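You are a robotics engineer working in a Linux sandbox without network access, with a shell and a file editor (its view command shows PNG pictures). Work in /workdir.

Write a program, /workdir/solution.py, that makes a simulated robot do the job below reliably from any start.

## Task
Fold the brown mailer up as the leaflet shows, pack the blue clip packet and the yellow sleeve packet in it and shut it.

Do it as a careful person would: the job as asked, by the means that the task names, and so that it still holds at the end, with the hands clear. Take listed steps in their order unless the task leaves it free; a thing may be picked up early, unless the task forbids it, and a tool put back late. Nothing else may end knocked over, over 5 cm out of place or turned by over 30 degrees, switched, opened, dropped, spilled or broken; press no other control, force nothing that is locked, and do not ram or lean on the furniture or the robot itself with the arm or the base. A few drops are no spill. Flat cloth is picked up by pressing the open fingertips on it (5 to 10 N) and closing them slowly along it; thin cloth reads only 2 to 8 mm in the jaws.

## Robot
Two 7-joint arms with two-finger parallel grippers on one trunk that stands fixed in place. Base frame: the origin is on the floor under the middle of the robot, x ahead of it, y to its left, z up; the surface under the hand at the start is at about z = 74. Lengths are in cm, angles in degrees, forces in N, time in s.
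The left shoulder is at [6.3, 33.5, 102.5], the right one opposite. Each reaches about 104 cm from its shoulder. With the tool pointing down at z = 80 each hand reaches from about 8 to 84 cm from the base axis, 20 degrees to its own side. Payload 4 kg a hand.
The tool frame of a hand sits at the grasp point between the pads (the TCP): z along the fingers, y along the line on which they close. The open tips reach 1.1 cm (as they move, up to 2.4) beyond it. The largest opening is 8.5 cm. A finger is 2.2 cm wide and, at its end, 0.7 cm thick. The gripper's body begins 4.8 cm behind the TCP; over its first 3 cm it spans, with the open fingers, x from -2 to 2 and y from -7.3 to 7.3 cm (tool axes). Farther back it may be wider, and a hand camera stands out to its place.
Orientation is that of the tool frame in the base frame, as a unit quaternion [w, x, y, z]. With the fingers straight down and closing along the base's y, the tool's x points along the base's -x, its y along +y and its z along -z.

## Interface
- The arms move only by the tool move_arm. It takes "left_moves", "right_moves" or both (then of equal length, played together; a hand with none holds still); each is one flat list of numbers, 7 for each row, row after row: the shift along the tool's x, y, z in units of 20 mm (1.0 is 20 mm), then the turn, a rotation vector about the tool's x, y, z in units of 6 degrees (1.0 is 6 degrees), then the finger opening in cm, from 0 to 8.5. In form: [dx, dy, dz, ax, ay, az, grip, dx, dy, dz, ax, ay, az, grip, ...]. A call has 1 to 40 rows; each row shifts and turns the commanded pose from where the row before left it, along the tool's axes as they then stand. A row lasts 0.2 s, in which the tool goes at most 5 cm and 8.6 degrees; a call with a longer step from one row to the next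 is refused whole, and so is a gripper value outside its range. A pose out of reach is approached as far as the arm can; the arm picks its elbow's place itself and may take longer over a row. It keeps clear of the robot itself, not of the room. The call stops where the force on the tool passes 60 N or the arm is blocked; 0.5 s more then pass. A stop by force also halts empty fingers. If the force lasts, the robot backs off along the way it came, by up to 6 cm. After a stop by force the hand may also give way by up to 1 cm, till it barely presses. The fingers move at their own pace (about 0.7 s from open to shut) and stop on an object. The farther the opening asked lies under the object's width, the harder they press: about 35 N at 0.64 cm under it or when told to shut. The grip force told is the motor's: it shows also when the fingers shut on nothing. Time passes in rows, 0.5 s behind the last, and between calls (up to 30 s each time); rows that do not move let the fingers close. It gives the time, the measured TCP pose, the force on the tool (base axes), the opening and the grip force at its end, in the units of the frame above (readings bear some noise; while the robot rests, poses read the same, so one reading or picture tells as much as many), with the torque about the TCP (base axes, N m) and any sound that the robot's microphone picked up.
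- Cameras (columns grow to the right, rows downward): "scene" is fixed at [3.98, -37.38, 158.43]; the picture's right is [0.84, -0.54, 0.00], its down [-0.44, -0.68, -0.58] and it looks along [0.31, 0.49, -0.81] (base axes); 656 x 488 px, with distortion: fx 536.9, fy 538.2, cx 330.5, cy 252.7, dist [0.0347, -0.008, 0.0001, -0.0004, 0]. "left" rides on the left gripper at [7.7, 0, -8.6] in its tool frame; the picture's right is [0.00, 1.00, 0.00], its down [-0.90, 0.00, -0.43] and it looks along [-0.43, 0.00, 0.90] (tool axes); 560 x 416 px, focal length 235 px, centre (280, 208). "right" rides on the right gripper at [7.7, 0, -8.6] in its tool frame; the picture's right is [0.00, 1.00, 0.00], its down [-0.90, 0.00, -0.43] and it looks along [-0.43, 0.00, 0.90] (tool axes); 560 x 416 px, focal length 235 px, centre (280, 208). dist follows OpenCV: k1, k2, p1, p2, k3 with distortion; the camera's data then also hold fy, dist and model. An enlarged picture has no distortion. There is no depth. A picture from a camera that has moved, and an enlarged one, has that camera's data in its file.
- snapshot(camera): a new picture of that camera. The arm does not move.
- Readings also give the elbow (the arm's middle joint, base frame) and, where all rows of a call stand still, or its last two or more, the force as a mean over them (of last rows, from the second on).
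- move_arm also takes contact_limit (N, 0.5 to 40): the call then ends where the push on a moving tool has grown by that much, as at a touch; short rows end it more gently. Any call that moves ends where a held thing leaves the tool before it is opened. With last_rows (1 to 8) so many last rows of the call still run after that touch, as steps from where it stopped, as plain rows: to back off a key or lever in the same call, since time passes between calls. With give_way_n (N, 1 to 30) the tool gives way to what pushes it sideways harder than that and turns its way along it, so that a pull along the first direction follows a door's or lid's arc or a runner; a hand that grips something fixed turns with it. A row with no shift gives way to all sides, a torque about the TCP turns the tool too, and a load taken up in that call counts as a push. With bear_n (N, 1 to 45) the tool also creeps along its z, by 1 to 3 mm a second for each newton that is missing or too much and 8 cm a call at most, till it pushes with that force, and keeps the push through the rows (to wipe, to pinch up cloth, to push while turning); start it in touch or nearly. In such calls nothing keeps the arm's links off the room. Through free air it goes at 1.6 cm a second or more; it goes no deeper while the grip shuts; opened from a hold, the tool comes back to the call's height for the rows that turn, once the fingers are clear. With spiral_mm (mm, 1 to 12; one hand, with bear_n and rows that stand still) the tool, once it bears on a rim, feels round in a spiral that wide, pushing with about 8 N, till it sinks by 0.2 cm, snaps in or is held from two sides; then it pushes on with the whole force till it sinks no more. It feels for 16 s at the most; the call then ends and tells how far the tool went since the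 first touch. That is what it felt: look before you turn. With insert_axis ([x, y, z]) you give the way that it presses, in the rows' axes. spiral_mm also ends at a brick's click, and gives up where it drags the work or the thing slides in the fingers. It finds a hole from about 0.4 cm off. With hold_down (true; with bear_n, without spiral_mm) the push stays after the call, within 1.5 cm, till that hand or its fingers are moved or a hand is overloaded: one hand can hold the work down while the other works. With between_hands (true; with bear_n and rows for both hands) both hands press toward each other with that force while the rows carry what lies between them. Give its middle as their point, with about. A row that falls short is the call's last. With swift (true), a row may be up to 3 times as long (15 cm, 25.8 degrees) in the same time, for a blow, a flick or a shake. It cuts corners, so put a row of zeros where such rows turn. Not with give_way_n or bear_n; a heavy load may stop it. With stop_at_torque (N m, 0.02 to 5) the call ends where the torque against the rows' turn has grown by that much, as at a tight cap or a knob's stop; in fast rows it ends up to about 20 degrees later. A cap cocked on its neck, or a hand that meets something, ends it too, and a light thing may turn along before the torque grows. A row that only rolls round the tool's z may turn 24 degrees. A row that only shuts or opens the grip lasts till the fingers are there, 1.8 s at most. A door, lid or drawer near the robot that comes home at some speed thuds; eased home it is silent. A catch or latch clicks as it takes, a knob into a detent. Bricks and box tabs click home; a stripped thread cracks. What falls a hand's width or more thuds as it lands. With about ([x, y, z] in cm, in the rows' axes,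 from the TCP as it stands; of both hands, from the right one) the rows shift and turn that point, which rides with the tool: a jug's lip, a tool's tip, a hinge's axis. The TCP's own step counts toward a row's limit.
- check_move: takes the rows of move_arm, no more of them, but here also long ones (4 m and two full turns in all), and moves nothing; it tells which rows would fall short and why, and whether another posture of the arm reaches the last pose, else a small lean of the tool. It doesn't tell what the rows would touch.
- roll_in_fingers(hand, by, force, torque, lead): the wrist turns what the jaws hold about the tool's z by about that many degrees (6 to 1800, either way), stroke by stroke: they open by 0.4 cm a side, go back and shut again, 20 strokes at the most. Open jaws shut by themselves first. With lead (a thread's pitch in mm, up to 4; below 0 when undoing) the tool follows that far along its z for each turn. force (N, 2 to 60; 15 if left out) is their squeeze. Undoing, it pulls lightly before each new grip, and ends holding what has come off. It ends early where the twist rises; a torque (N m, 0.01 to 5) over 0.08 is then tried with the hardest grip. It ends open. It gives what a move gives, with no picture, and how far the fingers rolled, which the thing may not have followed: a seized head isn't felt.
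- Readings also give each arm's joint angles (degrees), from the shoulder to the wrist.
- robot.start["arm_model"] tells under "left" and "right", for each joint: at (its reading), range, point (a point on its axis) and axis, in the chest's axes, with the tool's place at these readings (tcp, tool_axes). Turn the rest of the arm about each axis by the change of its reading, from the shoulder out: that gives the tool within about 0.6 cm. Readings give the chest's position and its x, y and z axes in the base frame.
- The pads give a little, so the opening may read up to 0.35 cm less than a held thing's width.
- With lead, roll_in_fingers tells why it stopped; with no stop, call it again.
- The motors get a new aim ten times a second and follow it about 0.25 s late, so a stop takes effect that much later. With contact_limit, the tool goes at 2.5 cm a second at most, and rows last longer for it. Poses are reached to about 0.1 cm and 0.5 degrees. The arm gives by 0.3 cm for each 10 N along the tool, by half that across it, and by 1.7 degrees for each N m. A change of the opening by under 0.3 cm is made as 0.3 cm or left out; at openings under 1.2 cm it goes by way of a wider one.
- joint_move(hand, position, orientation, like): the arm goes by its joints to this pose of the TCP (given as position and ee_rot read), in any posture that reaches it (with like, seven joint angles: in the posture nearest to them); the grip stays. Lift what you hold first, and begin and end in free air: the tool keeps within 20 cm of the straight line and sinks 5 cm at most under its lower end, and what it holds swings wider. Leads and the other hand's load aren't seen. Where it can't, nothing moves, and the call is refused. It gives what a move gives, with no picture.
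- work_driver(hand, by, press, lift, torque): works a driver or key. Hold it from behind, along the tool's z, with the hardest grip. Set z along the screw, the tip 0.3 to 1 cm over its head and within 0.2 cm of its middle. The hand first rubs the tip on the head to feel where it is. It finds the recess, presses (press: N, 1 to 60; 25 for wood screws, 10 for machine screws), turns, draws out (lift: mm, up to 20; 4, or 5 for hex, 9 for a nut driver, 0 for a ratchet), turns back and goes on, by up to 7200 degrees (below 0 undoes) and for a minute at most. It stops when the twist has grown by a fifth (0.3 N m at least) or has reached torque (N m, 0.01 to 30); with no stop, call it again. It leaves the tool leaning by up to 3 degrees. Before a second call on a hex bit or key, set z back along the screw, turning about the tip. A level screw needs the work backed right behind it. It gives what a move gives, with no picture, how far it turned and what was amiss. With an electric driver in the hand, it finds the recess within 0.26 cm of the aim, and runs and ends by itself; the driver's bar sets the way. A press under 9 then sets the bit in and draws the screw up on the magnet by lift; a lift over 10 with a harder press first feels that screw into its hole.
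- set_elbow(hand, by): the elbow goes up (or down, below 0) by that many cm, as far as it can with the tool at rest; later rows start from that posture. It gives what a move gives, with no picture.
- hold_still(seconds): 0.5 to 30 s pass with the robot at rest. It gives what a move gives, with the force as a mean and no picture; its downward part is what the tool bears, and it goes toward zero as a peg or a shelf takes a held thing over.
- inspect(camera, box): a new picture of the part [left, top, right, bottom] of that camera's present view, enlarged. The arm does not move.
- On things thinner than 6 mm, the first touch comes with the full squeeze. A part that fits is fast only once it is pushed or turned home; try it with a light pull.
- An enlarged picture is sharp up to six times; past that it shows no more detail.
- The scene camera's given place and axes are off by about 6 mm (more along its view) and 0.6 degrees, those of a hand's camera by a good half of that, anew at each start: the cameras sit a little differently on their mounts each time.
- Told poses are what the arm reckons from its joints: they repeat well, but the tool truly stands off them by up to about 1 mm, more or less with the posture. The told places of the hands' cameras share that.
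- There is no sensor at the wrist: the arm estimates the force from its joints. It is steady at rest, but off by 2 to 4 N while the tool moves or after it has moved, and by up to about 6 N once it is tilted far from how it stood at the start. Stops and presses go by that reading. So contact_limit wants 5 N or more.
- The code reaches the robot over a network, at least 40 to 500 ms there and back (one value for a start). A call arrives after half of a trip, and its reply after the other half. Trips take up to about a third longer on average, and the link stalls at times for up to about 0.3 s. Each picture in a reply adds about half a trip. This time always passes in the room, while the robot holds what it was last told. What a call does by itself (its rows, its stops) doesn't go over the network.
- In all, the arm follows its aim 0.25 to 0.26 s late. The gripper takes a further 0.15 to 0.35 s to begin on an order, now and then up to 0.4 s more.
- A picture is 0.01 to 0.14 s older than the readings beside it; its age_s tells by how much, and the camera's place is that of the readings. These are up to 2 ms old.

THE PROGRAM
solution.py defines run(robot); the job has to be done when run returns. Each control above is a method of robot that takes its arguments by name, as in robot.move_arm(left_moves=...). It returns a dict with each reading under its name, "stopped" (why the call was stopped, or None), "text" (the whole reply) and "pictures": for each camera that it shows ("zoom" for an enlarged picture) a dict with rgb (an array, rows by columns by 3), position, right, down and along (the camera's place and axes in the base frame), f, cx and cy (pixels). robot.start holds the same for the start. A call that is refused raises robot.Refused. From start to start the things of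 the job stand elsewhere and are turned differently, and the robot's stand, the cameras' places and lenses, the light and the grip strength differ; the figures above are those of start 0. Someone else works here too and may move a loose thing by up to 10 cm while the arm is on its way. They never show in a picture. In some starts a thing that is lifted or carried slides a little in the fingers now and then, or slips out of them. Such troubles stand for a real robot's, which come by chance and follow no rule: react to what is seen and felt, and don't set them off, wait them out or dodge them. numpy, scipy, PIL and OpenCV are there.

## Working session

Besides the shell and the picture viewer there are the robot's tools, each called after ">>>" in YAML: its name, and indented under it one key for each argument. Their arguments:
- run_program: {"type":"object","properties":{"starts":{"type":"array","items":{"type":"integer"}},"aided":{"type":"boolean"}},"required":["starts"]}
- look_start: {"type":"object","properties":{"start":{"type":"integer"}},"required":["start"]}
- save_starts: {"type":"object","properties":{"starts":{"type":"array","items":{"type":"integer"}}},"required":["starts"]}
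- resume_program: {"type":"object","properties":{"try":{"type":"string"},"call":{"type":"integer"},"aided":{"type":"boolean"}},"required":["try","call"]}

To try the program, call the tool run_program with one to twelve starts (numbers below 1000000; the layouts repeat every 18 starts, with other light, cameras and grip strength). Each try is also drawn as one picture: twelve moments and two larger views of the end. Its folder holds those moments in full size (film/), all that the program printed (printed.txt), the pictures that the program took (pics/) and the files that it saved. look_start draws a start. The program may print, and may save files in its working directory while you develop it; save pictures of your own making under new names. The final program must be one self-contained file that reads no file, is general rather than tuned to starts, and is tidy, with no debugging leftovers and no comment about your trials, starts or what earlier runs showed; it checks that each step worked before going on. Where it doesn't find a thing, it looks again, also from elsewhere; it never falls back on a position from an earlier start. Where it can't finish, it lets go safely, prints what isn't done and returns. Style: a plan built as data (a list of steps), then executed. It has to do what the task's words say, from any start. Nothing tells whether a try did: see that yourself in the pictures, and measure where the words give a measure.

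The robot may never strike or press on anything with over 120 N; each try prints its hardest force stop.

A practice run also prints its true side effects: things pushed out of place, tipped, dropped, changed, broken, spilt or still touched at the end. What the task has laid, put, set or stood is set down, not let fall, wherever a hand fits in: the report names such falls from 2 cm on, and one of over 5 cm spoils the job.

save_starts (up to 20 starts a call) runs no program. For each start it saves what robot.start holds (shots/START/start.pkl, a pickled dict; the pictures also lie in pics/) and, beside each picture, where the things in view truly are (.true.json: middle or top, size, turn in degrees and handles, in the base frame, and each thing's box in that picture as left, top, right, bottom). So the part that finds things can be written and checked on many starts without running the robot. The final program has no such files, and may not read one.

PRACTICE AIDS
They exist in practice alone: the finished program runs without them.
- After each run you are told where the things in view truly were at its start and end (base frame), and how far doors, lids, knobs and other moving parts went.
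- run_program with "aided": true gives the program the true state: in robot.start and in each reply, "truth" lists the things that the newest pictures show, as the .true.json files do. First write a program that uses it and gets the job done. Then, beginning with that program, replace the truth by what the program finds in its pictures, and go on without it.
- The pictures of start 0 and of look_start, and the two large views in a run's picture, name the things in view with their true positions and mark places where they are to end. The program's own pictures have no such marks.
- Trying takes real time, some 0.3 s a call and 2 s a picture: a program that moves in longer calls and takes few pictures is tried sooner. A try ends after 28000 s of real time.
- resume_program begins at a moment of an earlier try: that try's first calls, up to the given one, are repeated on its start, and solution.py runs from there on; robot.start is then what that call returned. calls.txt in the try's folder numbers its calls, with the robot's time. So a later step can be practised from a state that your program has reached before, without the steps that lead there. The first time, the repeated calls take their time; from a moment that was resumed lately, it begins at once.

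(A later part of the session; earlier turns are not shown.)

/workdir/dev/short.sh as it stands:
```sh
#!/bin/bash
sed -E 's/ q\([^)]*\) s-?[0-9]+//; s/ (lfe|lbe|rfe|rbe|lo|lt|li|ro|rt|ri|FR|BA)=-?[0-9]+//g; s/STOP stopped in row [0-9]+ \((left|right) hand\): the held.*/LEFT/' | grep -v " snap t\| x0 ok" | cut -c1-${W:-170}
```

```bash
cd /workdir; cat runs/073*/log.txt | dev/short.sh | cut -c1-190 | head -100
```

```text
~ @282 track True 0.2s d(0.0,0.0,-0.1) q0.99 err(-0.11,0.05,-0.20) 
## 13 pack the blue packet @282
# try 1 pack the blue packet at (42.1,20.4,6.1) LI=-40 FL=53 lw=101 rw=100
283 move t602 r16 (-0.14,-38.30,8.73) F(0,-1,1) w7.6/0 M(0.1,-0.0)y-0 LI=-40 FL=53 lw=99 b(-0.3,-38.2,2.2)y65t0 y(-8.4,-34.4,2.2)y65t0
~ blue (45.8,-17.6,71.1,75.4) true [45.9, -17.6, 76.2] -109.0 t0
285 move t607 r4 (-0.47,-38.23,2.08) F(0,-2,1) w7.6/0 M(0.1,-0.0)y-0 LI=-40 FL=53 lw=99 b(-0.3,-38.2,2.2)y65t0 y(-8.4,-34.4,2.2)y65t0
286 move t610 r7 (-0.53,-38.28,1.90) F(0,-1,0) w5.0/37 M(0.1,-0.0)y-0 LI=-40 FL=53 lw=99 b(-0.4,-38.2,2.3)y65t0 y(-8.4,-34.4,2.2)y65t0
287 move t611 r2 (-0.52,-38.25,4.51) F(-0,-2,0) w5.0/38 M(0.1,-0.0)y-0 LI=-40 FL=53 lw=99 b(-0.5,-38.1,4.9)y65t0 y(-8.4,-34.4,2.2)y65t0
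288 move t615 r17 (-2.34,-14.03,8.15) F(0,-1,0) w5.0/37 M(0.1,-0.0)y-0 LI=-40 FL=53 lw=99 rw=100 b(-2.5,-14.0,8.6)y-0t0 y(-8.4,-34.4,2.2)y65t0
~ @289 check True 0.1s d(-0.0,-0.1,0.2) q1.00 err(-0.11,-0.03,0.00) 
290 move t617 r6 (-0.17,-0.07,8.10) F(0,-2,-0) w5.0/38 M(0.2,0.1)y-0 LI=-40 lw=99 rw=100 b(-0.4,-0.1,8.5)y-0t0 y(-8.6,-34.3,2.2)y65t0
~ slide blue [-0.14 -0.14  1.93] true [-0.09 -0.02 -0.1 ] t0
~ @292 check True 0.1s d(0.0,-0.0,0.1) q0.97 err(-0.07,-0.04,0.11) 
293 move t619 r2 (0.08,1.64,8.11) F(1,-2,-1) w5.0/38 M(0.1,0.1)y-0 LI=-40 lw=99 rw=100 b(-0.0,1.6,8.5)y-0t11 y(-8.7,-34.3,2.2)y65t0
294 move t622 r5 (0.14,2.91,2.14) F(0,-2,-1) w5.0/38 M(0.1,0.1)y-0 LI=-40 lw=99 rw=100 b(0.0,2.8,2.5)y-0t11 y(-8.7,-34.3,2.2)y65t0
295 move t624 r5 (0.18,2.97,1.21) F(-0,-1,-0) w5.0/38 M(0.1,0.2)y-0 LI=-40 lw=99 rw=100 b(0.0,2.9,1.6)y-0t11 y(-8.7,-34.3,2.2)y65t0 STOP stopped in row 5 (right hand): th
296 move t626 r4 (0.17,2.92,1.05) F(1,-1,-0) w5.9/0 M(0.1,0.2)y-0 LI=-40 lw=99 rw=100 b(0.0,2.9,1.1)y1t0 y(-8.7,-34.3,2.2)y65t0
297 move t627 r3 (0.17,1.18,9.95) F(1,-3,-1) w5.9/0 M(0.1,0.2)y-0 LI=-40 FL=53 lw=99 rw=100 b(0.0,2.9,1.1)y1t0 y(-8.7,-34.3,2.2)y65t0
298 move t630 r7 (2.30,-17.31,26.83) F(2,-2,-1) w8.5/0 M(0.1,0.2)y-0 LI=-40 FL=53 lw=99 rw=100 b(0.0,2.9,1.1)y1t0 y(-8.7,-34.3,2.2)y65t0
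~ @300 track True 1.7s d(0.0,0.2,-0.3) q1.00 err(-0.10,0.04,-0.29) 
~ tray blue u[-4.15  4.01] v[-0.58  5.38]
= 13 pack the blue packet @282 x1 ok t630 (42.2,20.5,6.1) LI=-39 FL=53 lw=101 rw=100
## 14 pack the yellow packet @300
~ tray blue u[-4.15  4.01] v[-0.58  5.38]
# try 1 pack the yellow packet at (42.2,20.5,6.1) LI=-39 FL=53 lw=101 rw=100
301 move t636 r16 (-8.32,-34.55,8.67) F(1,-1,1) w7.1/0 M(0.1,-0.0)y-0 LI=-40 FL=53 lw=99 b(-0.0,2.7,1.1)y1t0 y(-8.5,-34.5,2.2)y65t0
~ yellow (37.2,-14.7,71.5,75.4) true [37.4, -14.7, 76.2] -109.0 t0
303 move t640 r4 (-8.63,-34.49,1.99) F(1,-3,0) w7.1/0 M(0.1,-0.0)y-0 LI=-40 FL=53 lw=99 b(-0.0,2.7,1.1)y1t0 y(-8.5,-34.5,2.2)y65t0
304 move t643 r7 (-8.64,-34.48,1.78) F(1,-2,-1) w4.6/37 M(0.1,-0.0)y-0 LI=-40 FL=53 lw=99 b(-0.0,2.7,1.1)y1t0 y(-8.6,-34.5,2.2)y65t0
305 move t644 r2 (-8.61,-34.43,4.41) F(2,-0,-1) w4.6/38 M(0.1,-0.0)y-0 LI=-40 FL=53 lw=99 b(-0.0,2.7,1.1)y1t0 y(-8.6,-34.4,4.9)y65t0
306 move t648 r16 (-2.24,-14.00,8.04) F(1,-2,0) w4.6/38 M(0.1,-0.0)y-0 LI=-40 FL=53 lw=99 rw=100 b(-0.0,2.7,1.1)y1t0 y(-2.3,-14.0,8.5)y-0t0
~ @307 check True 0.1s d(-0.0,-0.1,0.2) q1.00 err(-0.10,-0.03,-0.12) 
308 move t650 r6 (0.00,-2.06,8.01) F(-1,-1,0) w4.6/37 M(0.1,0.1)y-0 LI=-40 FL=53 lw=99 rw=100 b(0.0,2.8,1.1)y1t0 y(-0.0,-2.0,8.5)y-0t0
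~ slide yellow [-0.06 -0.12 -0.58] true [-0.03 -0.08 -0.01] t0
~ @310 check True 0.1s d(-0.0,-0.0,-0.0) q1.00 err(-0.10,-0.04,-0.14) 
311 move t652 r2 (0.24,-2.15,8.06) F(-0,-2,0) w4.6/37 M(0.1,0.1)y-0 LI=-40 FL=53 lw=99 rw=100 b(0.0,2.8,1.1)y1t0 y(0.2,-2.1,8.5)y-0t11
312 move t655 r5 (0.18,-3.28,2.10) F(-0,-1,0) w4.6/38 M(0.1,0.1)y-0 LI=-40 lw=99 rw=100 b(0.0,2.8,1.1)y1t0 y(0.2,-3.2,2.6)y-0t11
313 move t657 r5 (0.27,-3.38,1.07) F(0,-1,1) w4.6/38 M(0.1,0.2)y-0 LI=-40 lw=99 rw=100 b(0.0,2.9,1.1)y1t0 y(0.2,-3.4,1.6)y-0t11 STOP stopped in row 5 (right hand): the fo
314 move t658 r4 (0.24,-3.36,1.01) F(0,-2,-0) w5.5/0 M(0.1,0.2)y-0 LI=-40 lw=99 rw=100 b(-0.0,3.5,1.1)y1t0 y(0.3,-3.3,1.1)y-0t0
315 move t660 r3 (0.20,-1.67,9.88) F(-1,-1,1) w5.5/0 M(0.1,0.2)y-0 LI=-40 FL=53 lw=99 rw=100 b(-0.0,3.5,1.1)y1t0 y(0.3,-3.3,1.1)y-0t0
316 move t662 r8 (2.21,-17.27,26.82) F(3,-3,0) w8.5/0 M(0.1,0.2)y-0 LI=-40 FL=53 lw=99 rw=100 b(-0.0,3.5,1.1)y1t0 y(0.3,-3.3,1.1)y-0t0
~ @318 track True 1.5s d(0.0,0.2,-0.2) q1.00 err(-0.09,0.03,-0.32) 
~ tray yellow u[-3.85  4.09] v[-5.91 -0.45]
= 14 pack the yellow packet @300 x1 ok t662 (42.2,20.6,6.1) LI=-40 FL=53 lw=101 rw=100
## 15 shut the lid @318
~ tray blue u[-4.23  3.99] v[0.27 5.78]
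~ tray yellow u[-3.85  4.09] v[-5.91 -0.45]
# try 1 shut the lid at (42.2,20.6,6.1) LI=-40 FL=53 lw=101 rw=100
319 move t668 l15 (0.01,8.92,7.70) F(1,-1,-0) w7.0/0 M(0.1,-0.0)y-0 LI=-40 FL=53 lw=99 rw=100
~ @320 check True 0.1s d(-0.0,0.0,-0.2) q0.99 err(-0.09,0.07,-0.53) 
321 move t670 l1 (0.01,8.86,6.50) F(1,-0,1) w7.0/0 M(0.1,-0.1)y0 LI=-40 FL=53 lw=99 rw=100
322 move t672 l3 (0.04,8.91,5.97) F(-2,-1,29) w7.1/13 M(0.1,-0.1)y0 LI=-40 FL=53 lw=99 rw=100
~ @323 check True 0.1s d(0.0,0.0,0.1) q0.99 err(-0.09,0.09,-0.47) 
324 move t678 Hl(8.88,5.96)35 r18 (15.27,-0.32,17.80) F(1,-1,1) w4.6/0 M(0.1,-0.1)y0 LI=-40 FL=53 lw=99 rw=100
325 move t684 Hl(8.97,5.86)36 r27 (-4.98,-0.42,8.91) F(-2,-2,4) w4.7/0 M(0.1,-0.1)y0 LI=63 FL=62 lw=99 rw=100
326 move t685 Hl(8.98,5.78)33 r3 (-5.34,-0.43,7.72) F(-7,-2,6) w8.1/0 M(0.6,-0.2)y2 LI=72 FL=55 lw=99 rw=100
327 move t688 Hl(9.00,5.75)34 r12 (-5.03,-0.51,6.43) F(-0,-1,2) w8.1/0 M(0.6,-0.2)y2 LI=82 FL=54 lw=99 rw=100
328 move t693 Hl(9.00,5.74)34 r18 (-5.09,-14.60,20.37) F(1,-2,1) w8.1/0 M(0.6,-0.2)y2 LI=46 FL=54 lw=99 rw=100
329 move t696 Hl(9.00,5.74)34 r13 (2.26,-17.27,26.66) F(3,-4,-2) w8.3/0 M(0.6,-0.2)y2 LI=46 FL=54 lw=99 rw=100
330 move t697 l2 (-0.03,8.87,6.45) F(2,-1,-1) w7.0/0 M(0.6,-0.2)y2 LI=46 FL=54 lw=99 rw=100 LEFT
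331 move t698 l1 (0.04,8.87,8.13) F(0,-1,-1) w7.0/0 M(0.6,-0.2)y2 LI=46 FL=54 lw=99 rw=100
332 move t700 l4 (0.07,8.85,19.17) F(1,0,-1) w7.0/0 M(0.6,-0.2)y2 LI=46 FL=54 lw=99 rw=100
333 move t703 l13 (-2.16,16.32,25.64) F(0,-1,-0) w8.5/0 M(0.6,-0.2)y2 LI=46 FL=54 lw=99 rw=100
~ @335 track True 2.9s d(0.5,-0.2,2.2) q1.00 err(-0.10,0.00,0.05) 
# try 1 open the lid again at (42.7,20.6,8.1) LI=45 FL=52 lw=99 rw=100
336 move t710 l15 (-0.06,8.83,7.71) F(2,-0,-1) w7.0/0 M(0.1,0.0)y-0 LI=46 FL=54 lw=99 rw=100
~ @337 check True 0.1s d(0.0,0.1,-0.1) q1.00 err(-0.08,0.08,-0.10) 
338 move t712 l1 (0.00,8.88,6.53) F(0,0,1) w7.0/0 M(0.1,-0.1)y0 LI=46 FL=54 lw=99 rw=100
339 move t714 l3 (0.06,8.88,5.96) F(-4,-0,28) w7.1/13 M(0.1,-0.1)y0 LI=46 FL=54 lw=99 rw=100
~ @340 check True 0.1s d(-0.0,0.0,-0.0) q1.00 err(-0.09,0.09,-0.10) 
341 move t718 Hl(8.90,5.95)36 r18 (-9.77,-0.07,9.72) F(1,-2,1) w0.0/29 M(0.1,-0.1)y0 LI=45 FL=54 lw=99 rw=100
342 move t722 Hl(8.95,3.37)0 r37 (0.19,0.04,17.50) F(1,-2,-1) w0.0/28 M(4.1,-1.6)y24 LI=36 FL=54 lw=99 rw=100 LEFT
! Could not open the lid again this time: the hand that holds the mailer has slid off
343 move t723 Hl(8.94,3.38)1 r6 (-1.40,-3.11,26.88) F(2,-2,-1) w0.0/29 M(4.2,-1.9)y23 LI=36 FL=54 lw=99 rw=100
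344 move t727 Hl(8.94,3.38)1 r12 (2.27,-17.30,26.79) F(2,-3,-1) w8.5/0 M(4.2,-1.9)y23 LI=36 FL=54 lw=99 rw=100
345 move t729 l3 (-0.01,9.08,3.87) F(1,0,1) w8.5/0 M(4.2,-2.0)y22 LI=36 FL=54 lw=99 rw=100
346 move t732 l10 (0.04,11.82,22.01) F(1,0,1) w8.5/0 M(4.2,-2.0)y22 LI=36 FL=54 lw=99 rw=100
347 move t735 l13 (-2.17,16.37,25.55) F(2,-1,-1) w8.5/0 M(4.2,-2.0)y22 LI=36 FL=54 lw=99 rw=100
348 join t738 l0 (-2.12,16.34,25.59) F(1,-2,0) w8.5/0
~ @350 track True 8.2s d(4.2,-1.9,22.4) q1.00 err(-0.05,0.07,-0.17) 
# try 2 open the lid again at (47.2,19.4,30.3) LI=35 FL=53 lw=99 rw=99
351 move t751 l17 (-0.02,8.93,7.61) F(1,-2,0) w6.9/0 M(0.0,-0.1)y-0 LI=36 FL=54 lw=99 rw=100
~ @352 check True 0.1s d(0.0,0.0,0.2) q0.99 err(-0.01,0.11,0.06) 
353 move t752 l1 (0.05,8.93,6.47) F(0,-0,1) w6.9/0 M(-0.0,-0.1)y-1 LI=36 FL=54 lw=99 rw=100
354 move t754 l3 (0.14,8.81,5.99) F(-1,1,27) w7.2/11 M(-0.0,-0.1)y-1 LI=36 FL=54 lw=99 rw=100
~ @355 check True 0.1s d(0.0,0.0,-0.0) q1.00 err(0.00,0.13,0.04) 
356 move t759 Hl(8.78,5.98)33 r16 (-8.50,-0.01,12.24) F(0,-2,-2) w0.0/28 M(0.0,-0.2)y-1 LI=36 FL=54 lw=99 rw=100
357 move t762 Hl(8.87,3.36)1 r38 (0.01,-0.05,17.35) F(1,-3,-1) w0.0/28 M(3.0,-1.6)y18 LI=36 FL=54 lw=99 rw=100 LEFT
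! Could not open the lid again this time: the hand that holds the mailer has slid off
358 move t764 Hl(8.86,3.34)1 r6 (-1.63,-3.13,26.75) F(1,-1,-0) w0.0/28 M(3.2,-1.9)y17 LI=36 FL=54 lw=99 rw=100
359 move t768 Hl(8.85,3.34)0 r10 (-2.51,-17.18,26.76) F(0,-3,-3) w8.5/0 M(3.3,-2.0)y17 LI=36 FL=54 lw=99 rw=100
360 move t769 l3 (-0.00,9.01,3.86) F(1,-0,0) w8.5/0 M(3.3,-2.0)y16 LI=36 FL=54 lw=99 rw=100
361 move t772 l10 (0.02,11.79,21.98) F(0,-1,-0) w8.5/0 M(3.3,-2.0)y16 LI=36 FL=54 lw=99 rw=100
362 move t776 l14 (2.20,16.31,25.61) F(0,-1,0) w8.5/0 M(3.3,-2.0)y16 LI=36 FL=54 lw=99 rw=100
363 join t779 l0 (2.30,16.31,25.55) F(-0,-2,-2) w8.5/0
! @365 track True 5.1s d(3.3,-1.9,16.5) q0.36 err(-0.01,0.04,-0.13)
= + open the lid again @335 x2 FAILED t779 (51.0,19.4,47.1) LI=34 FL=53 lw=98 rw=99
# try 1 make room for the lid at (51.0,19.4,47.1) LI=34 FL=53 lw=98 rw=99
366 move t788 r9 (-5.09,-3.12,11.69) F(-1,-1,1) w4.6/0 M(1.4,0.6)y2 LI=54 FL=56 lw=99 rw=100
! @367 check True 0.1s d(1.3,0.6,1.8) q0.95 err(-0.13,-0.00,0.02) LI=-4
```

```bash
cd /workdir; cat src/8_plan.py src/6_job.py src/3_hands.py
```

```text
# ---------------------------------------------------------------------------------------------------
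# The plan

# `expected` holds the angles that a step should leave creases at. Its `needs` are seen to before each of its tries.
Step = namedtuple('Step', 'name act done expected needs tries', defaults=({}, (), 3))


def achieved(what):
    return lambda job: what in job.achieved


def packed(colour):
    return lambda job: colour in job.achieved and job.eyes.in_tray(colour) is not None


def in_its_half(colour):
    """The packet leaves room for the other one, for the wing and for the flap."""
    def done(job):
        places = job.eyes.in_tray(colour)
        if places is None:
            return False
        u, out = places[:, 0], places[:, 1] * np.sign(SLOTS[colour])
        return np.mean((u < -4.8) | (out < -1.3) | (out > 6.6)) < 0.02

    return done


def locked(side):
    def done(job):
        outer, top, inner = job.mailer.side_angles(side)
        return abs(outer - 90) < 5 and abs(outer + top + inner - 269) < 11

    return done


def folding(name, act, folds, along={}, needs=()):
    """A step that is done once its creases are seen within their (lowest, usual, highest) angles.

    `along` gives the usual angles of other creases that it moves.
    """
    def done(job):
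        return all(low <= job.mailer.angles[crease] <= high for crease, (low, _, high) in folds.items())

    return Step(name, act, done, {**along, **{crease: usual for crease, (_, usual, _) in folds.items()}}, needs)


def ears(angle, sides=SIDES, walls=('front', 'back')):
    return {f'{side} {wall} ear': angle for side in sides for wall in walls}


def placing_for(what, room, act=move_mailer, tries=3):
    return Step(f'make room for {what}', partial(act, room=room), lambda job: job.site.suits(room, job.mailer),
                tries=tries)


def build_plan():
    room_for_sides = placing_for('the sides', ROOM_FOR_SIDES)
    room_for_lid = placing_for('the lid', ROOM_FOR_LID)
    walls_upright = folding('set the walls upright', right_walls, {'front': (84, 88, 96), 'back': (84, 88, 96)})
    ears_in = {side: folding(f'fold the {side} ears in', partial(fold_ears, side=side), ears((EAR_IN, 96, 125), [side]),
                             {'front': 77, 'back': 78}, [room_for_sides]) for side in SIDES}
    sides_in = [Step(f'roll the {side} side in', partial(roll_side, side=side), locked(side),
                     {f'{side} outer': 90, f'{side} top': 93, f'{side} inner': 86, **ears(90, [side])},
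                     [room_for_sides, ears_in[side], *needs])
                for side, needs in (('right', [walls_upright]), ('left', []))]
    wings_up = {side: folding(f'fold the {side} wing', partial(fold_wing, side=side), {f'{side} wing': (90, 101, 125)},
                              {'lid': -38}, [room_for_lid]) for side in SIDES}
    flap_up = folding('fold the flap', fold_flap, {'flap': (40, 53, 80)}, {'lid': -38}, [room_for_lid])
    lid_ready = [wings_up['left'], flap_up, wings_up['right']]
    wings = {f'{side} wing': 101 for side in SIDES}
    lid_as_folded = {**wings, 'flap': 53}
    lid_open = folding('open the lid again', open_lid, {'lid': (-75, -38, -20)}, {**wings, 'flap': 40})
    blue_straight, yellow_straight = (Step(f'put the {colour} packet straight', partial(pack, colour=colour),
                                           in_its_half(colour), lid_as_folded) for colour in PACKETS)
    return [
        Step('find the blank', find_blank, achieved('blank')),
        Step('find the packets', find_board, achieved('board')),
        placing_for('the front wall', ROOM_FOR_FRONT, slide_blank, tries=6),
        Step('adjust the cameras', calibrate, achieved('cameras')),
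        folding('raise the front wall', raise_front, {'front': (72, 86, 100), 'back': (25, 38, 100)},
                ears(-30, walls=['front']), [placing_for('the front wall', ROOM_FOR_FRONT, slide_blank)]),
        folding('raise the back wall', raise_back, {'back': (76, 87, 100)}, {'lid': -36, **ears(-39, walls=['back'])},
                [placing_for('the back wall', ROOM_FOR_BACK)]),
        *ears_in.values(),
        *sides_in,
        *lid_ready,
        *(Step(f'pack the {colour} packet', partial(pack, colour=colour), packed(colour), lid_as_folded,
               [room_for_lid, *needs], tries=5) for colour, needs in (('blue', []), ('yellow', [blue_straight]))),
        folding('shut the lid', shut, {'lid': (72, 91, 110)}, {**wings, 'flap': 88},
                [lid_open, room_for_lid, blue_straight, yellow_straight, *lid_ready]),
        folding('press the lid home', press_home, {'lid': (85, 91, 110)}),
    ]


def carry_out(job, step):
    """Does a step until the cameras show it done. Tells whether they do."""
    for _ in range(step.tries):
        if step.done(job):
            return True
        for need in step.needs:
            carry_out(job, need)
        try:
            step.act(job)
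        except Mishap as mishap:
            print(f'Could not {step.name} this time: {mishap}')
            job.withdraw()
        job.look(step.expected)
    return step.done(job)


def run(robot):
    job, plan = Job(robot), build_plan()
    for index, step in enumerate(plan):
        try:
            done = carry_out(job, step)
        except Mishap as mishap:
            print(f'Could not {step.name}: {mishap}')
            done = False
        if not done:
            job.withdraw()
            print('Not done: ' + '; '.join(left.name for left in plan[index:]))
            return
    print('The mailer is folded, packed and shut.')


# ---------------------------------------------------------------------------------------------------
# The job's state, and the moves that several steps share

MAILER_SPOTS = [(40, 18), (52, 12), (34, 8)]
PACKET_SPOTS = [(45, -20), (62, -18), (32, -28), (48, 0)]


class Job:
    def __init__(self, robot):
        self.link = Link(robot)
        self.mailer = Mailer()
        self.hands = {side: Hand(self.link, side, self.mailer) for side in SIDES}
        self.left, self.right = self.hands['left'], self.hands['right']
        self.site = Site()
        self.eyes = Eyes(self.link, self.hands, self.mailer, self.site)
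        self.packets = {}
        self.achieved = set()

    def other(self, hand):
        return self.right if hand is self.left else self.left

    def lookout(self, hand):
        """The pose in the base frame, above and beside the mailer, from which a hand's camera watches it."""
        frame = Frame(self.mailer.x, self.mailer.y, np.clip(self.mailer.yaw, -5, 15))
        poses = [frame.pose_to_base(viewpoint((5 * hand.sign - 1 + du, (23 + dv) * hand.sign, 34), (3, 0, 5),
                                              hand.sign * X))
                 for du, dv in ((0, 0), (-5, 0), (5, 0), (-10, 0), (-10, 4))]
        return min(poses, key=lambda pose: strain(hand.name, pose.wrist))

    def rest(self, *hands):
        for hand in hands:
            hand.go(self.lookout(hand), frame=BASE, wait=1)
            hand.settle()
            if not 20 < hand.elbow_swing < 70:
                hand.swing_to(self.lookout(hand))

    def draw_back(self, hand, height):
        hand.settle()
        if hand.pose.tip[2] < height:
            if hand.reading('grip_width') > 0.15:
                wider = min(OPEN, hand.reading('grip_width') + 1.5)
                hand.go(hand.pose.opened(wider).backed(overhang(hand.pose.grip) - overhang(wider)), wait=2)
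            clear = hand.pose.backed(10)
            hand.go(clear, clear.raised(max(0, height - clear.tip[2])), step=2)
            hand.settle()
        self.rest(hand)

    def withdraw(self):
        """Lets go and takes both hands back the way they point, the one that bears less first."""
        for hand in sorted(self.hands.values(), key=lambda hand: hand.reading('force')[2]):
            for height in (22, 22, 14):
                try:
                    self.draw_back(hand, height)
                    break
                except Mishap as mishap:
                    print(f'While drawing back: {mishap}')

    def find_mailer(self):
        """Searches with the fixed camera, then with the hands' cameras, and leaves the hands watching."""
        def go_to_lookouts():
            for hand in self.hands.values():
                hand.swing_to(self.lookout(hand))
            self.rest(self.left, self.right)

        if not self.eyes.search(['scene']):
            for x, y in MAILER_SPOTS:
                self.mailer.put_at(Frame(x, y))
                go_to_lookouts()
                if self.eyes.search(SIDES) or self.eyes.search(['scene']):
                    break
            else:
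                raise Mishap('the mailer is nowhere to be seen')
        go_to_lookouts()

    def look(self, expected):
        def seen():
            return self.eyes.track(expected) if 'cameras' in self.achieved else self.eyes.calibrate()

        if not seen():
            self.find_mailer()
            if not seen():
                raise Mishap('the folds of the mailer cannot be made out')

    def confirm(self, hand):
        if not self.eyes.check(hand.name):
            raise Mishap('the mailer is not where it was')

    def survey(self, likely):
        """Views from the right hand: first of the likely places, then all over its side of the table."""
        for x, y in [(frame.x, frame.y) for frame in likely] + PACKET_SPOTS:
            eye = np.array([np.clip(x - 8, 28, 58), np.clip(y - 3, -40, self.mailer.y), TABLE + 32])
            self.right.go(viewpoint(eye, (x, y, TABLE), -X), frame=BASE, wait=1)
            yield self.eyes.view('right')

    def support(self, place):
        """The height of what a packet at this place lies on."""
        if np.all(abs(self.mailer.from_base(place)[:2]) < [5.2, 8.2]):
            return TABLE + CARD
        on_board = self.site.board is None or self.site.gap_to_board(place[None]) < 0
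        return TABLE + BOARD.height * on_board


def bear_on(hand, u, v, axes, force, grip=OPEN, swerve=0.0, height=9.0, check=lambda: None):
    """Presses a flat panel to the table and keeps it pressed. `swerve` keeps the way down clear of a wall."""
    pose = touching(np.array([u, v, CARD + 0.3]), Z, axes).opened(grip)
    hand.go(pose.moved(swerve, 0, height), step=4.2 if height > 5 else 1.2)
    check()
    hand.go(pose.moved(swerve, 0, 0.3), pose, step=4.2 if height > 5 else 1.2)
    hand.press(-Z, force, 2, hold_down=True)
    check()


def pin(job, hand, *where, **how):
    bear_on(hand, *where, **how, check=partial(job.confirm, job.other(hand)))


def unpin(job, hand, swerve=0.0):
    hand.go(hand.pose.raised(2.2), wait=1)
    hand.settle()
    hand.go(hand.pose.moved(swerve, 0, 0), hand.pose.moved(swerve, 0, 11))
    job.rest(hand)


def pry(hand, edge, outward, lead, axes, grip, rise, depth, end, yaw=8, tilt=45, dig=0.35):
    """Gets a fingertip under the free edge of a flat panel.

    One finger runs into the edge and lifts it by friction; the hand then swings the other one under it.
    `lead` is +1 if the first finger is the left one, seen from the panel. `end` is how far in and how
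    high the tips finish.
    """
    along = np.cross(Z, outward) * lead
    half = grip / 2 + FINGER_END
    first = np.array([-np.sign(axes[:, 0] @ outward) * FINGER_WIDTH / 2, np.sign(axes[:, 1] @ along) * half, 0])
    second = first * [1, -1, 1]
    roll = np.degrees(np.arcsin((rise - 0.15) / (2 * half)))

    def turned(swing, rolled, leaned):
        return rot(np.cross(Z, outward), leaned) @ rot(Z, swing * lead) @ rot(outward, rolled * lead) @ axes

    def by_first(inward, height, rolled):
        return placing(first, edge - outward * inward + Z * height + along * half, turned(yaw, rolled, 0), grip)

    def by_second(inward, height, rolled, leaned, swing=-yaw):
        return placing(second, edge - outward * inward + Z * height - along * half * cos(roll),
                       turned(swing, rolled, leaned), grip)

    hand.go(by_first(-0.9, 6, 0), by_first(-0.9, 1.5, 0), wait=1)
    hand.settle()
    hand.go(by_first(-0.9, 0.4, 0), by_first(-0.7, -dig, 0), step=1)
    hand.go(by_first(depth, -dig, 0), by_first(depth, -dig, 0), by_first(depth, rise * 0.4, roll * 0.4),
            by_first(depth + 0.1, rise, roll), step=0.6, turn=5)
    hand.go(by_second(depth + 0.1, 0.15, roll, 0), turn=5)
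    hand.go(by_second(depth + 0.3, 0.85, roll / 2, tilt / 3), by_second(depth * 0.6 + 0.9, 1.45, 0, tilt * 2 / 3),
            step=0.6, turn=4)
    hand.go(by_second(*end, 0, tilt, 0), step=0.8, turn=5)


# ---------------------------------------------------------------------------------------------------
# The hands

OPEN = 8.5
FINGER_WIDTH, FINGER_END = 2.2, 0.7
CAMERA_PLACE = np.array([7.7, 0, -8.6])
SHOULDERS = {side: np.array([6.3, 33.5 * sign, 102.5]) for side, sign in SIDES.items()}
ELBOW_OUT = {'left': [-70, 32, -82, 110, 2, 60, -5], 'right': [-20, 38, -70, 94, 12, 50, 140]}


class Slip(Mishap):
    """What was held has left the fingers."""


class Link:
    """Calls the robot and keeps its latest readings."""

    def __init__(self, robot):
        self.robot = robot
        self.readings = dict(robot.start)

    def call(self, control, **arguments):
        try:
            reply = getattr(self.robot, control)(**arguments)
        except self.robot.Refused as refusal:
            raise Mishap(f'{control} was refused: {refusal}') from refusal
        self.readings.update(reply)
        return reply


class Hand:
    """One arm. Poses are given in the mailer's frame unless another frame is named."""

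    def __init__(self, link, name, mailer):
        self.link, self.name, self.sign, self.mailer = link, name, SIDES[name], mailer
        self.target = self.measured()

    def reading(self, what):
        return self.link.readings[f'{self.name}_{what}']

    def measured(self):
        w, x, y, z = self.reading('ee_rot')
        axes = Rotation.from_quat([x, y, z, w]).as_matrix()
        grip = np.clip(self.reading('grip_width'), 0, OPEN)
        return Pose(self.reading('position') + axes[:, 2] * overhang(grip), axes, grip)

    def settle(self):
        """Takes the measured pose as the one that the next rows start from."""
        now, grip = self.measured(), self.target.grip
        self.target = Pose(now.tcp + now.axes[:, 2] * overhang(grip), now.axes, grip)

    @property
    def pose(self):
        return self.mailer.pose_from_base(self.target)

    def go(self, *poses, frame=None, step=4.2, turn=8.2, wait=0, carrying=False, **options):
        """Moves through poses in rows of at most `step` and `turn`. Tells whether it met a contact limit."""
        path = self._path([(frame or self.mailer).pose_to_base(pose) for pose in poses], step, turn)
        path += path[-1:] * wait
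        while path:
            reply = self.link.call('move_arm', **{f'{self.name}_moves': self._rows(path[:40])}, **options)
            why = reply['stopped']
            if why and 'left the tool' in why:
                row = int(re.search(r'row (\d+)', why).group(1))
                self.target = path[row - 1]
                self.settle()
                if f'{self.name} hand' not in why:
                    raise Mishap('the hand that holds the mailer has slid off')
                if carrying:
                    raise Slip(f'the {self.name} hand lost what it held')
                path = self._path(path[row - 1:], step, turn)
                continue
            self.target, path = path[:40][-1], path[40:]
            short = np.linalg.norm(self.measured().tcp - self.target.tcp) > 2.5
            if why or short or 'bear_n' in options:
                self.settle()
            if why and 'contact_limit' in options:
                return True
            if why or short and 'bear_n' not in options:
                raise Mishap(f'the {self.name} hand stopped: {why or "it fell short"}')
        return False

    def _path(self, poses, step, turn):
        path, last = [], self.target
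        for pose in poses:
            need = max(np.linalg.norm(pose.tcp - last.tcp) / step, np.linalg.norm(pose.tip - last.tip) / step,
                       np.linalg.norm(turn_between(last.axes, pose.axes)) / turn,
                       abs(pose.grip - last.grip) / 2.2)
            count = max(1, int(np.ceil(need - 1e-6)))
            path += [last.toward(pose, (i + 1) / count) for i in range(count)]
            last = pose
        return path

    def _rows(self, path):
        rows, last = [], self.target
        for pose in path:
            rows += [*last.axes.T @ (pose.tcp - last.tcp) / 2, *turn_between(last.axes, pose.axes) / 6,
                     np.clip(pose.grip, 0, OPEN)]
            last = pose
        return [float(number) for number in rows]

    def press(self, direction, force, rows, **options):
        self.go(self.pose, wait=rows, bear_n=force, insert_axis=list(self.pose.axes.T @ direction), **options)

    @property
    def elbow_swing(self):
        """How far the elbow has swung from above the arm toward its own side."""
        shoulder = SHOULDERS[self.name]
        arm, elbow = unit(self.measured().wrist - shoulder), self.reading('elbow') - shoulder
        up = unit(Z - arm * arm[2])
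        return self.sign * np.degrees(np.arctan2(elbow @ np.cross(up, arm), elbow @ up))

    def swing_to(self, pose):
        """Goes to a pose of the base frame by the joints, with the elbow out to its own side."""
        x, y, z, w = Rotation.from_matrix(pose.axes).as_quat()
        self.link.call('joint_move', hand=self.name, position=list(pose.tcp), orientation=[w, x, y, z],
                       like=ELBOW_OUT[self.name])
        self.target = self.measured()


def placing(point, at, axes, grip=0.0):
    """The pose that has a point of the tool (counted from the fingertips) at a place."""
    return Pose(at - axes @ point, axes, grip)


def touching(point, normal, axes, grip=0.0, finger=0):
    """The pose that has the shut fingertips, or the tip of one finger (+1 or -1), on a face."""
    span = finger * (grip / 2 + np.array([0, FINGER_END])) if finger else (-FINGER_END, FINGER_END)
    corners = np.array([(x * FINGER_WIDTH / 2, y, 0) for x in (-1, 1) for y in span])
    middle = corners.mean(0)
    clearance = (-(corners - middle) @ axes.T @ normal).max()
    return placing(middle, point + normal * clearance, axes, grip)


def viewpoint(eye, target, to_camera):
    """The pose whose camera, at `eye`, has the target in the part of its view that the fingers leave clear."""
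    axes = aim(np.subtract(eye, target), to_camera) @ rot(Y, 10)
    return Pose(eye + axes @ (overhang(OPEN) * Z - CAMERA_PLACE), axes, OPEN)


def strain(side, wrist, margin=0.0):
    """How far places of a wrist lie outside the room in which its arm works well."""
    reach = np.linalg.norm(wrist - SHOULDERS[side], axis=-1)
    other = SHOULDERS['left' if side == 'right' else 'right']
    apart = np.linalg.norm((wrist - other)[..., :2], axis=-1)
    return sum(np.maximum(0, excess + margin)
               for excess in (29 - reach, reach - 68, 21 - apart, 5 - wrist[..., 0]))
```

```bash
cd /workdir; diff tmp/src_066/7_steps.py src/7_steps.py; cat src/2_card.py; sed -n 60,151p src/1_geometry.py
```

```text
282c282
<     pose = placing(-X * FINGER_WIDTH / 2, np.array([0, 8.1, 6.45]), aim(lean(90, 16), Y), 7)
---
>     pose = placing(-X * FINGER_WIDTH / 2, np.array([0, 7.85, 6.55]), aim(lean(90, 16), Y), 7)
287a288,289
>     if job.left.pose.tip[2] < 5.2:
>         raise Mishap('the left hand has missed the wall')
363c365
<     hand.press(-Z, 8, 2)
---
>     hand.press(-Z, 8, 7)
426a429,433
> def in_slot(colour, grip):
>     """The pose that sets a packet down in its half of the tray, with the hand leaning off the wall."""
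>     return holding(0.15, SLOTS[colour], CARD + 0.5, grip, 11 * np.sign(SLOTS[colour]))
> 
> 
428c435
<     """Brings a packet in over the right wall and sets it in its half of the tray, the hand leaning off the wall.
---
>     """Brings a packet in over the right wall and sets it in its half of the tray.
437,438c444,445
<     taken, v = grasp_packet(job, colour), SLOTS[colour]
<     beside, over = holding(-2.2, -14, 7.6, taken.grip), holding(0, min(0, v + 1.4), 7.6, taken.grip)
---
>     taken = grasp_packet(job, colour)
>     beside, over = holding(-2.2, -14, 7.6, taken.grip), holding(0, min(0, SLOTS[colour] + 1.4), 7.6, taken.grip)
451c458
<         down = holding(0.15 - slide[0], v, CARD + 0.5, taken.grip, 11 * np.sign(v))
---
>         down = in_slot(colour, taken.grip).moved(-slide[0], 0, 0)
464,465c471,472
< def arrange(job, colour, v):
<     """Slides a packet across the tray to a place, while the other hand holds the mailer."""
---
> def arrange(job, colour, v, leeway):
>     """Slides a packet across the tray, with the other hand holding the mailer, until it is seen near a place."""
467,473c474,483
<     hand.go(holding(-1, 0, 16, OPEN), holding(0, 0, 8, OPEN), wait=1)
<     packet = packet_in(job.eyes.view('right'), colour, job.support)
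<     if packet is None:
<         raise Mishap(f'the {colour} packet cannot be made out in the tray')
<     packet.yaw = mailer.yaw + 180 + wrapped(packet.yaw - mailer.yaw, 180)
<     job.packets[colour], now = packet, mailer.from_base(packet.origin)[1]
<     if v or abs(now) > 1.2:
---
>     for _ in range(4):
>         hand.go(holding(-1, 0, 16, OPEN), holding(0, 0, 8, OPEN), wait=1)
>         packet = packet_in(job.eyes.view('right'), colour, job.support)
>         if packet is None:
>             raise Mishap(f'the {colour} packet cannot be made out in the tray')
>         packet.yaw = mailer.yaw + 180 + wrapped(packet.yaw - mailer.yaw, 180)
>         job.packets[colour], now = packet, mailer.from_base(packet.origin)[1]
>         if abs(now - v) < leeway:
>             return
>         goal = mailer.to_base([0.15, v + 0.3 * np.sign(v - now), CARD])
477c487
<         nudge(job, colour, Frame(*mailer.to_base([0.15, v, 0])[:2], packet.yaw, packet.z), -10 * np.sign(v or now))
---
>         nudge(job, colour, Frame(*goal[:2], mailer.yaw + 180, goal[2]), -10 * np.sign(v or now))
479a490,503
>     raise Mishap(f'the {colour} packet does not slide into place')
> 
> 
> def reseat(job, colour):
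>     """Lifts a packet out of its half of the tray, where the fingers just fit, and sets it in again squarely."""
>     hand, width = job.right, PACKETS[colour].width
>     (u, v, _), down = job.mailer.from_base(job.packets[colour].origin), in_slot(colour, width - 0.6)
>     around = Pose((u, v, down.tip[2] - 0.2), down.axes, width + 1.1)
>     hand.go(around.backed(7), wait=3)
>     if hand.go(around.raised(1.6), around, step=1.5, contact_limit=8):
>         raise Mishap(f'the fingers do not fit round the {colour} packet')
>     hand.go(around.opened(down.grip), wait=4)
>     hand.go(down.backed(7.5), step=1.5, wait=2, carrying=True)
>     set_down(hand, down)
483c507
<     """A packet that lies amiss in the tray is taken up again from its middle, or slid if the other one is there."""
---
>     """A packet that lies amiss in the tray is taken up again: from its middle, unless the other one is there."""
485,489c509,519
<     outside_tray, alone = job.eyes.in_tray(colour) is None, not job.achieved & set(PACKETS)
<     if not outside_tray:
<         arrange(job, colour, 0 if alone else SLOTS[colour])
<     if outside_tray or alone:
<         carry_in(job, colour, outside_tray)
---
>     others = job.achieved & set(PACKETS)
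>     if job.eyes.in_tray(colour) is None:
>         carry_in(job, colour, from_outside=True)
>     elif others:
>         job.achieved.add(colour)
>         for each in (*others, colour):
>             arrange(job, each, 1.12 * SLOTS[each], leeway=0.4)
>         reseat(job, colour)
>     else:
>         arrange(job, colour, 0, leeway=1.2)
>         carry_in(job, colour, from_outside=False)
493a524,528
> def over_lid(angle, aside=3):
>     """The axes of the right hand as it works on the lid, with its wrist toward an angle from u."""
>     return aim(slope(angle) * cos(aside) - Y * sin(aside), Y)
> 
> 
495c530
<     """Hooks a lid that stands half shut, between its wing and its flap, and swings it back."""
---
>     """Swings a lid that stands half shut back by the edge of its flap."""
498,500c533,540
<     arc = [Pose(mailer.lid_hinge + 9.8 * slope(angle) - 5 * Y, aim(lean(-90, 62), Z))
<            for angle in np.linspace(min(172, mailer.lid_slope + 16), 22, 14)]
<     hand.go(arc[0].backed(10).raised(4), arc[0].backed(6), wait=1)
---
> 
>     def before_flap(lid, flap):
>         edge, rise = mailer.lid_hinge + 9.96 * slope(lid) + 5.2 * slope(lid + flap), min(90, lid + flap)
>         return Pose(edge - 2 * slope(rise) + 1.1 * slope(rise + 90), over_lid(100, 18))
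> 
>     arc = [before_flap(*stage) for stage in np.linspace((mailer.lid_slope, mailer.angles['flap']), (10, 32), 14)]
>     start = arc[0].moved(-1.4, 0, 0)
>     hand.go(Pose((-6, -12, 26), start.axes), start.raised(8), start, wait=1)
503c543
<     hand.go(*arc[:-8:-1], arc[-7].backed(10), step=1.5)
---
>     hand.go(*arc[:5:-1], arc[6].raised(5), arc[6].moved(0, -12, 7), step=1.5)
508,512d547
< def over_lid(angle, aside=3):
<     """The axes of the right hand as it works on the lid, with its wrist toward an angle from u."""
<     return aim(slope(angle) * cos(aside) - Y * sin(aside), Y)
< 
< 
533c568
<     hinge, pinned = mailer.lid_hinge - 0.5 * Y, job.left.measured().tip[2]
---
>     hinge = mailer.lid_hinge - 0.5 * Y
549,551c584,588
<         hand.go(*poses, **pace)
<         caught, loose = hand.reading('force')[2] > 17, job.left.measured().tip[2] < pinned - 0.8
<         if caught or loose:
---
>         try:
>             hand.go(*poses, **pace)
>             if hand.reading('force')[2] > 17:
>                 raise Mishap('the lid has caught on a wall')
>         except Mishap:
553c590
<             raise Mishap('the lid has caught on a wall' if caught else 'the left hand has slid off the wall')
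---
>             raise
562c599,601
<     for stage in ((133, 100, 101), (133, 121, 104), (142, 120, 108), (150, 117, 112), (157, 112, 113)):
---
>     advance([spanning(133, 100, 101)], step=0.7, turn=4, wait=1)
>     hand.settle()
>     for stage in ((133, 120, 104), (142, 120, 108), (149, 119, 112), (157, 112, 113)):


# ---------------------------------------------------------------------------------------------------
# The things of the job

CARD = 0.28
Panel = namedtuple('Panel', 'parent hinge axis outline')
Box = namedtuple('Box', 'length width height')
PACKETS = {'blue': Box(8.2, 5.0, 1.7), 'yellow': Box(7.8, 4.6, 1.7)}
BOARD = Box(15.0, 22.0, 1.4)


def blank_panels():
    """The panels of the flat blank, each after the one that it hangs on."""
    def across(half):
        return half + [(u, -v) for u, v in half[::-1]]

    def along(half):
        return half + [(-u, v) for u, v in half[::-1]]

    notch = [(-11.05 + 1.05 * cos(a), 1.05 * sin(a)) for a in (90, 60, 30, 5)]
    corner = [(23.95 + 2.3 * sin(a), 4.9 + 2.3 * cos(a)) for a in (0, 22, 45, 68, 90)]
    ear = [(5.46, 8.48), (5.46, 12.85), (5.85, 13.22), (9.2, 13.22), (10.65, 10.75), (10.85, 8.48)]
    wing = [(11.4, 7.7), (11.55, 8.6), (12, 9.6), (12.85, 10.6), (14, 11.6), (15.5, 12.62),
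            (18.65, 12.62), (20.35, 7.7)]
    panels = {
        'base': Panel(None, None, None, across([(-5.16, 8.83), (5.16, 8.83)])),
        'front': Panel('base', (-5.16, 0), Y, across([(-5.16, 8.5), (-11.05, 8.5)] + notch)),
        'back': Panel('base', (5.16, 0), -Y, across([(5.16, 8.5), (11.06, 8.5)])),
        'lid': Panel('back', (11.06, 0), -Y, across([(11.06, 7.7), (21.02, 7.7)])),
        'flap': Panel('lid', (21.02, 0), -Y, across([(21.02, 7.2)] + corner)),
    }
    for side, sign in SIDES.items():
        for name, parent, outline in (
                ('front ear', 'front', [(-u, v) for u, v in ear]),
                ('back ear', 'back', ear),
                ('wing', 'lid', wing),
                ('outer', 'base', along([(5.28, 8.83), (5.28, 14.74)])),
                ('top', f'{side} outer', along([(4.87, 14.74), (4.87, 15.41)])),
                ('inner', f'{side} top', along([(4.85, 15.41), (4.58, 21.12), (0.95, 21.12), (0.8, 21.42)]))):
            panels[f'{side} {name}'] = Panel(parent, (0, sign * outline[0][1]), sign * X,
                                             [(u, sign * v) for u, v in outline])
    return panels


PANELS = blank_panels()
CREASES = [name for name in PANELS if name != 'base']


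def folded(angles):
    """Each panel's turn and shift from the flat blank, for the given angles of the creases."""
    places = {'base': (np.eye(3), np.zeros(3))}
    for name in CREASES:
        panel = PANELS[name]
        axes, shift = places[panel.parent]
        hinge = np.array([*panel.hinge, CARD / 2])
        fold = rot(panel.axis, angles.get(name, 0))
        places[name] = (axes @ fold, axes @ (hinge - fold @ hinge) + shift)
    return places


def outside(panel, angles, u, v):
    """Where a point of the blank's underside has gone, and the normal there."""
    axes, shift = folded(angles)[panel]
    return axes @ [u, v, 0] + shift, -axes[:, 2]


class Mailer(Frame):
    """Where the mailer lies and how far each crease is folded."""

    def __init__(self, x=0.0, y=0.0, yaw=0.0, angles=()):
        super().__init__(x, y, yaw)
        self.angles = {**dict.fromkeys(CREASES, 0.0), **dict(angles)}

    def put_at(self, frame):
        self.x, self.y, self.yaw = frame.x, frame.y, frame.yaw

    def copy(self, changes=()):
        return Mailer(self.x, self.y, self.yaw, {**self.angles, **dict(changes)})

    def side_angles(self, side):
        return [self.angles[f'{side} {part}'] for part in ('outer', 'top', 'inner')]

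    @property
    def lid_hinge(self):
        return np.array([5.16, 0, CARD / 2]) + 5.9 * slope(self.angles['back'])

    @property
    def lid_slope(self):
        return self.angles['back'] + self.angles['lid']

def lean(azimuth, tilt):
    """The direction that leans from the vertical toward an azimuth."""
    return np.array([sin(tilt) * cos(azimuth), sin(tilt) * sin(azimuth), cos(tilt)])


def slope(angle):
    """The direction that rises from u, seen from the mailer's right side."""
    return np.array([cos(angle), 0, sin(angle)])


def aim(to_wrist, to_camera):
    """Tool axes, from the direction of the wrist and the side that the camera is on."""
    z = -unit(to_wrist)
    x = unit(to_camera - z * (z @ to_camera))
    return np.column_stack([x, np.cross(z, x), z])


def overhang(grip):
    """How far the fingertips stand beyond the TCP at an opening."""
    return np.sqrt(5.75 ** 2 - (grip / 2 - 0.57) ** 2) - 3.32


class Pose:
    """The point midway between the fingertips, the tool's axes and the opening."""

    def __init__(self, tip, axes, grip=0.0):
        self.tip, self.axes, self.grip = np.array(tip, float), axes, float(grip)

    @property
    def tcp(self):
        return self.tip - self.axes[:, 2] * overhang(self.grip)

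    @property
    def wrist(self):
        return self.tcp - self.axes[:, 2] * 31

    def moved(self, u, v, z):
        return Pose(self.tip + [u, v, z], self.axes, self.grip)

    def raised(self, height):
        return self.moved(0, 0, height)

    def backed(self, distance):
        return self.moved(*(-distance * self.axes[:, 2]))

    def opened(self, grip):
        return Pose(self.tip, self.axes, grip)

    def toward(self, other, share):
        return Pose(self.tip + (other.tip - self.tip) * share, blend(self.axes, other.axes, share),
                    self.grip + (other.grip - self.grip) * share)


class Frame:
    """A place and heading on a level surface."""

    def __init__(self, x=0.0, y=0.0, yaw=0.0, z=TABLE):
        self.x, self.y, self.yaw, self.z = x, y, yaw, z

    @property
    def origin(self):
        return np.array([self.x, self.y, self.z])

    @property
    def axes(self):
        return rot(Z, self.yaw)

    def to_base(self, points):
        return np.asarray(points) @ self.axes.T + self.origin

    def from_base(self, points):
        return (points - self.origin) @ self.axes

    def pose_to_base(self, pose):
        return Pose(self.to_base(pose.tip), self.axes @ pose.axes, pose.grip)

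    def pose_from_base(self, pose):
        return Pose(self.from_base(pose.tip), self.axes.T @ pose.axes, pose.grip)

    def toward(self, other, share):
        return Frame(self.x + (other.x - self.x) * share, self.y + (other.y - self.y) * share,
                     self.yaw + (other.yaw - self.yaw) * share, self.z)

    def copy(self):
        return Frame(self.x, self.y, self.yaw, self.z)

    def distance(self, other):
        return np.hypot(self.x - other.x, self.y - other.y)


BASE = Frame(z=0.0)
```

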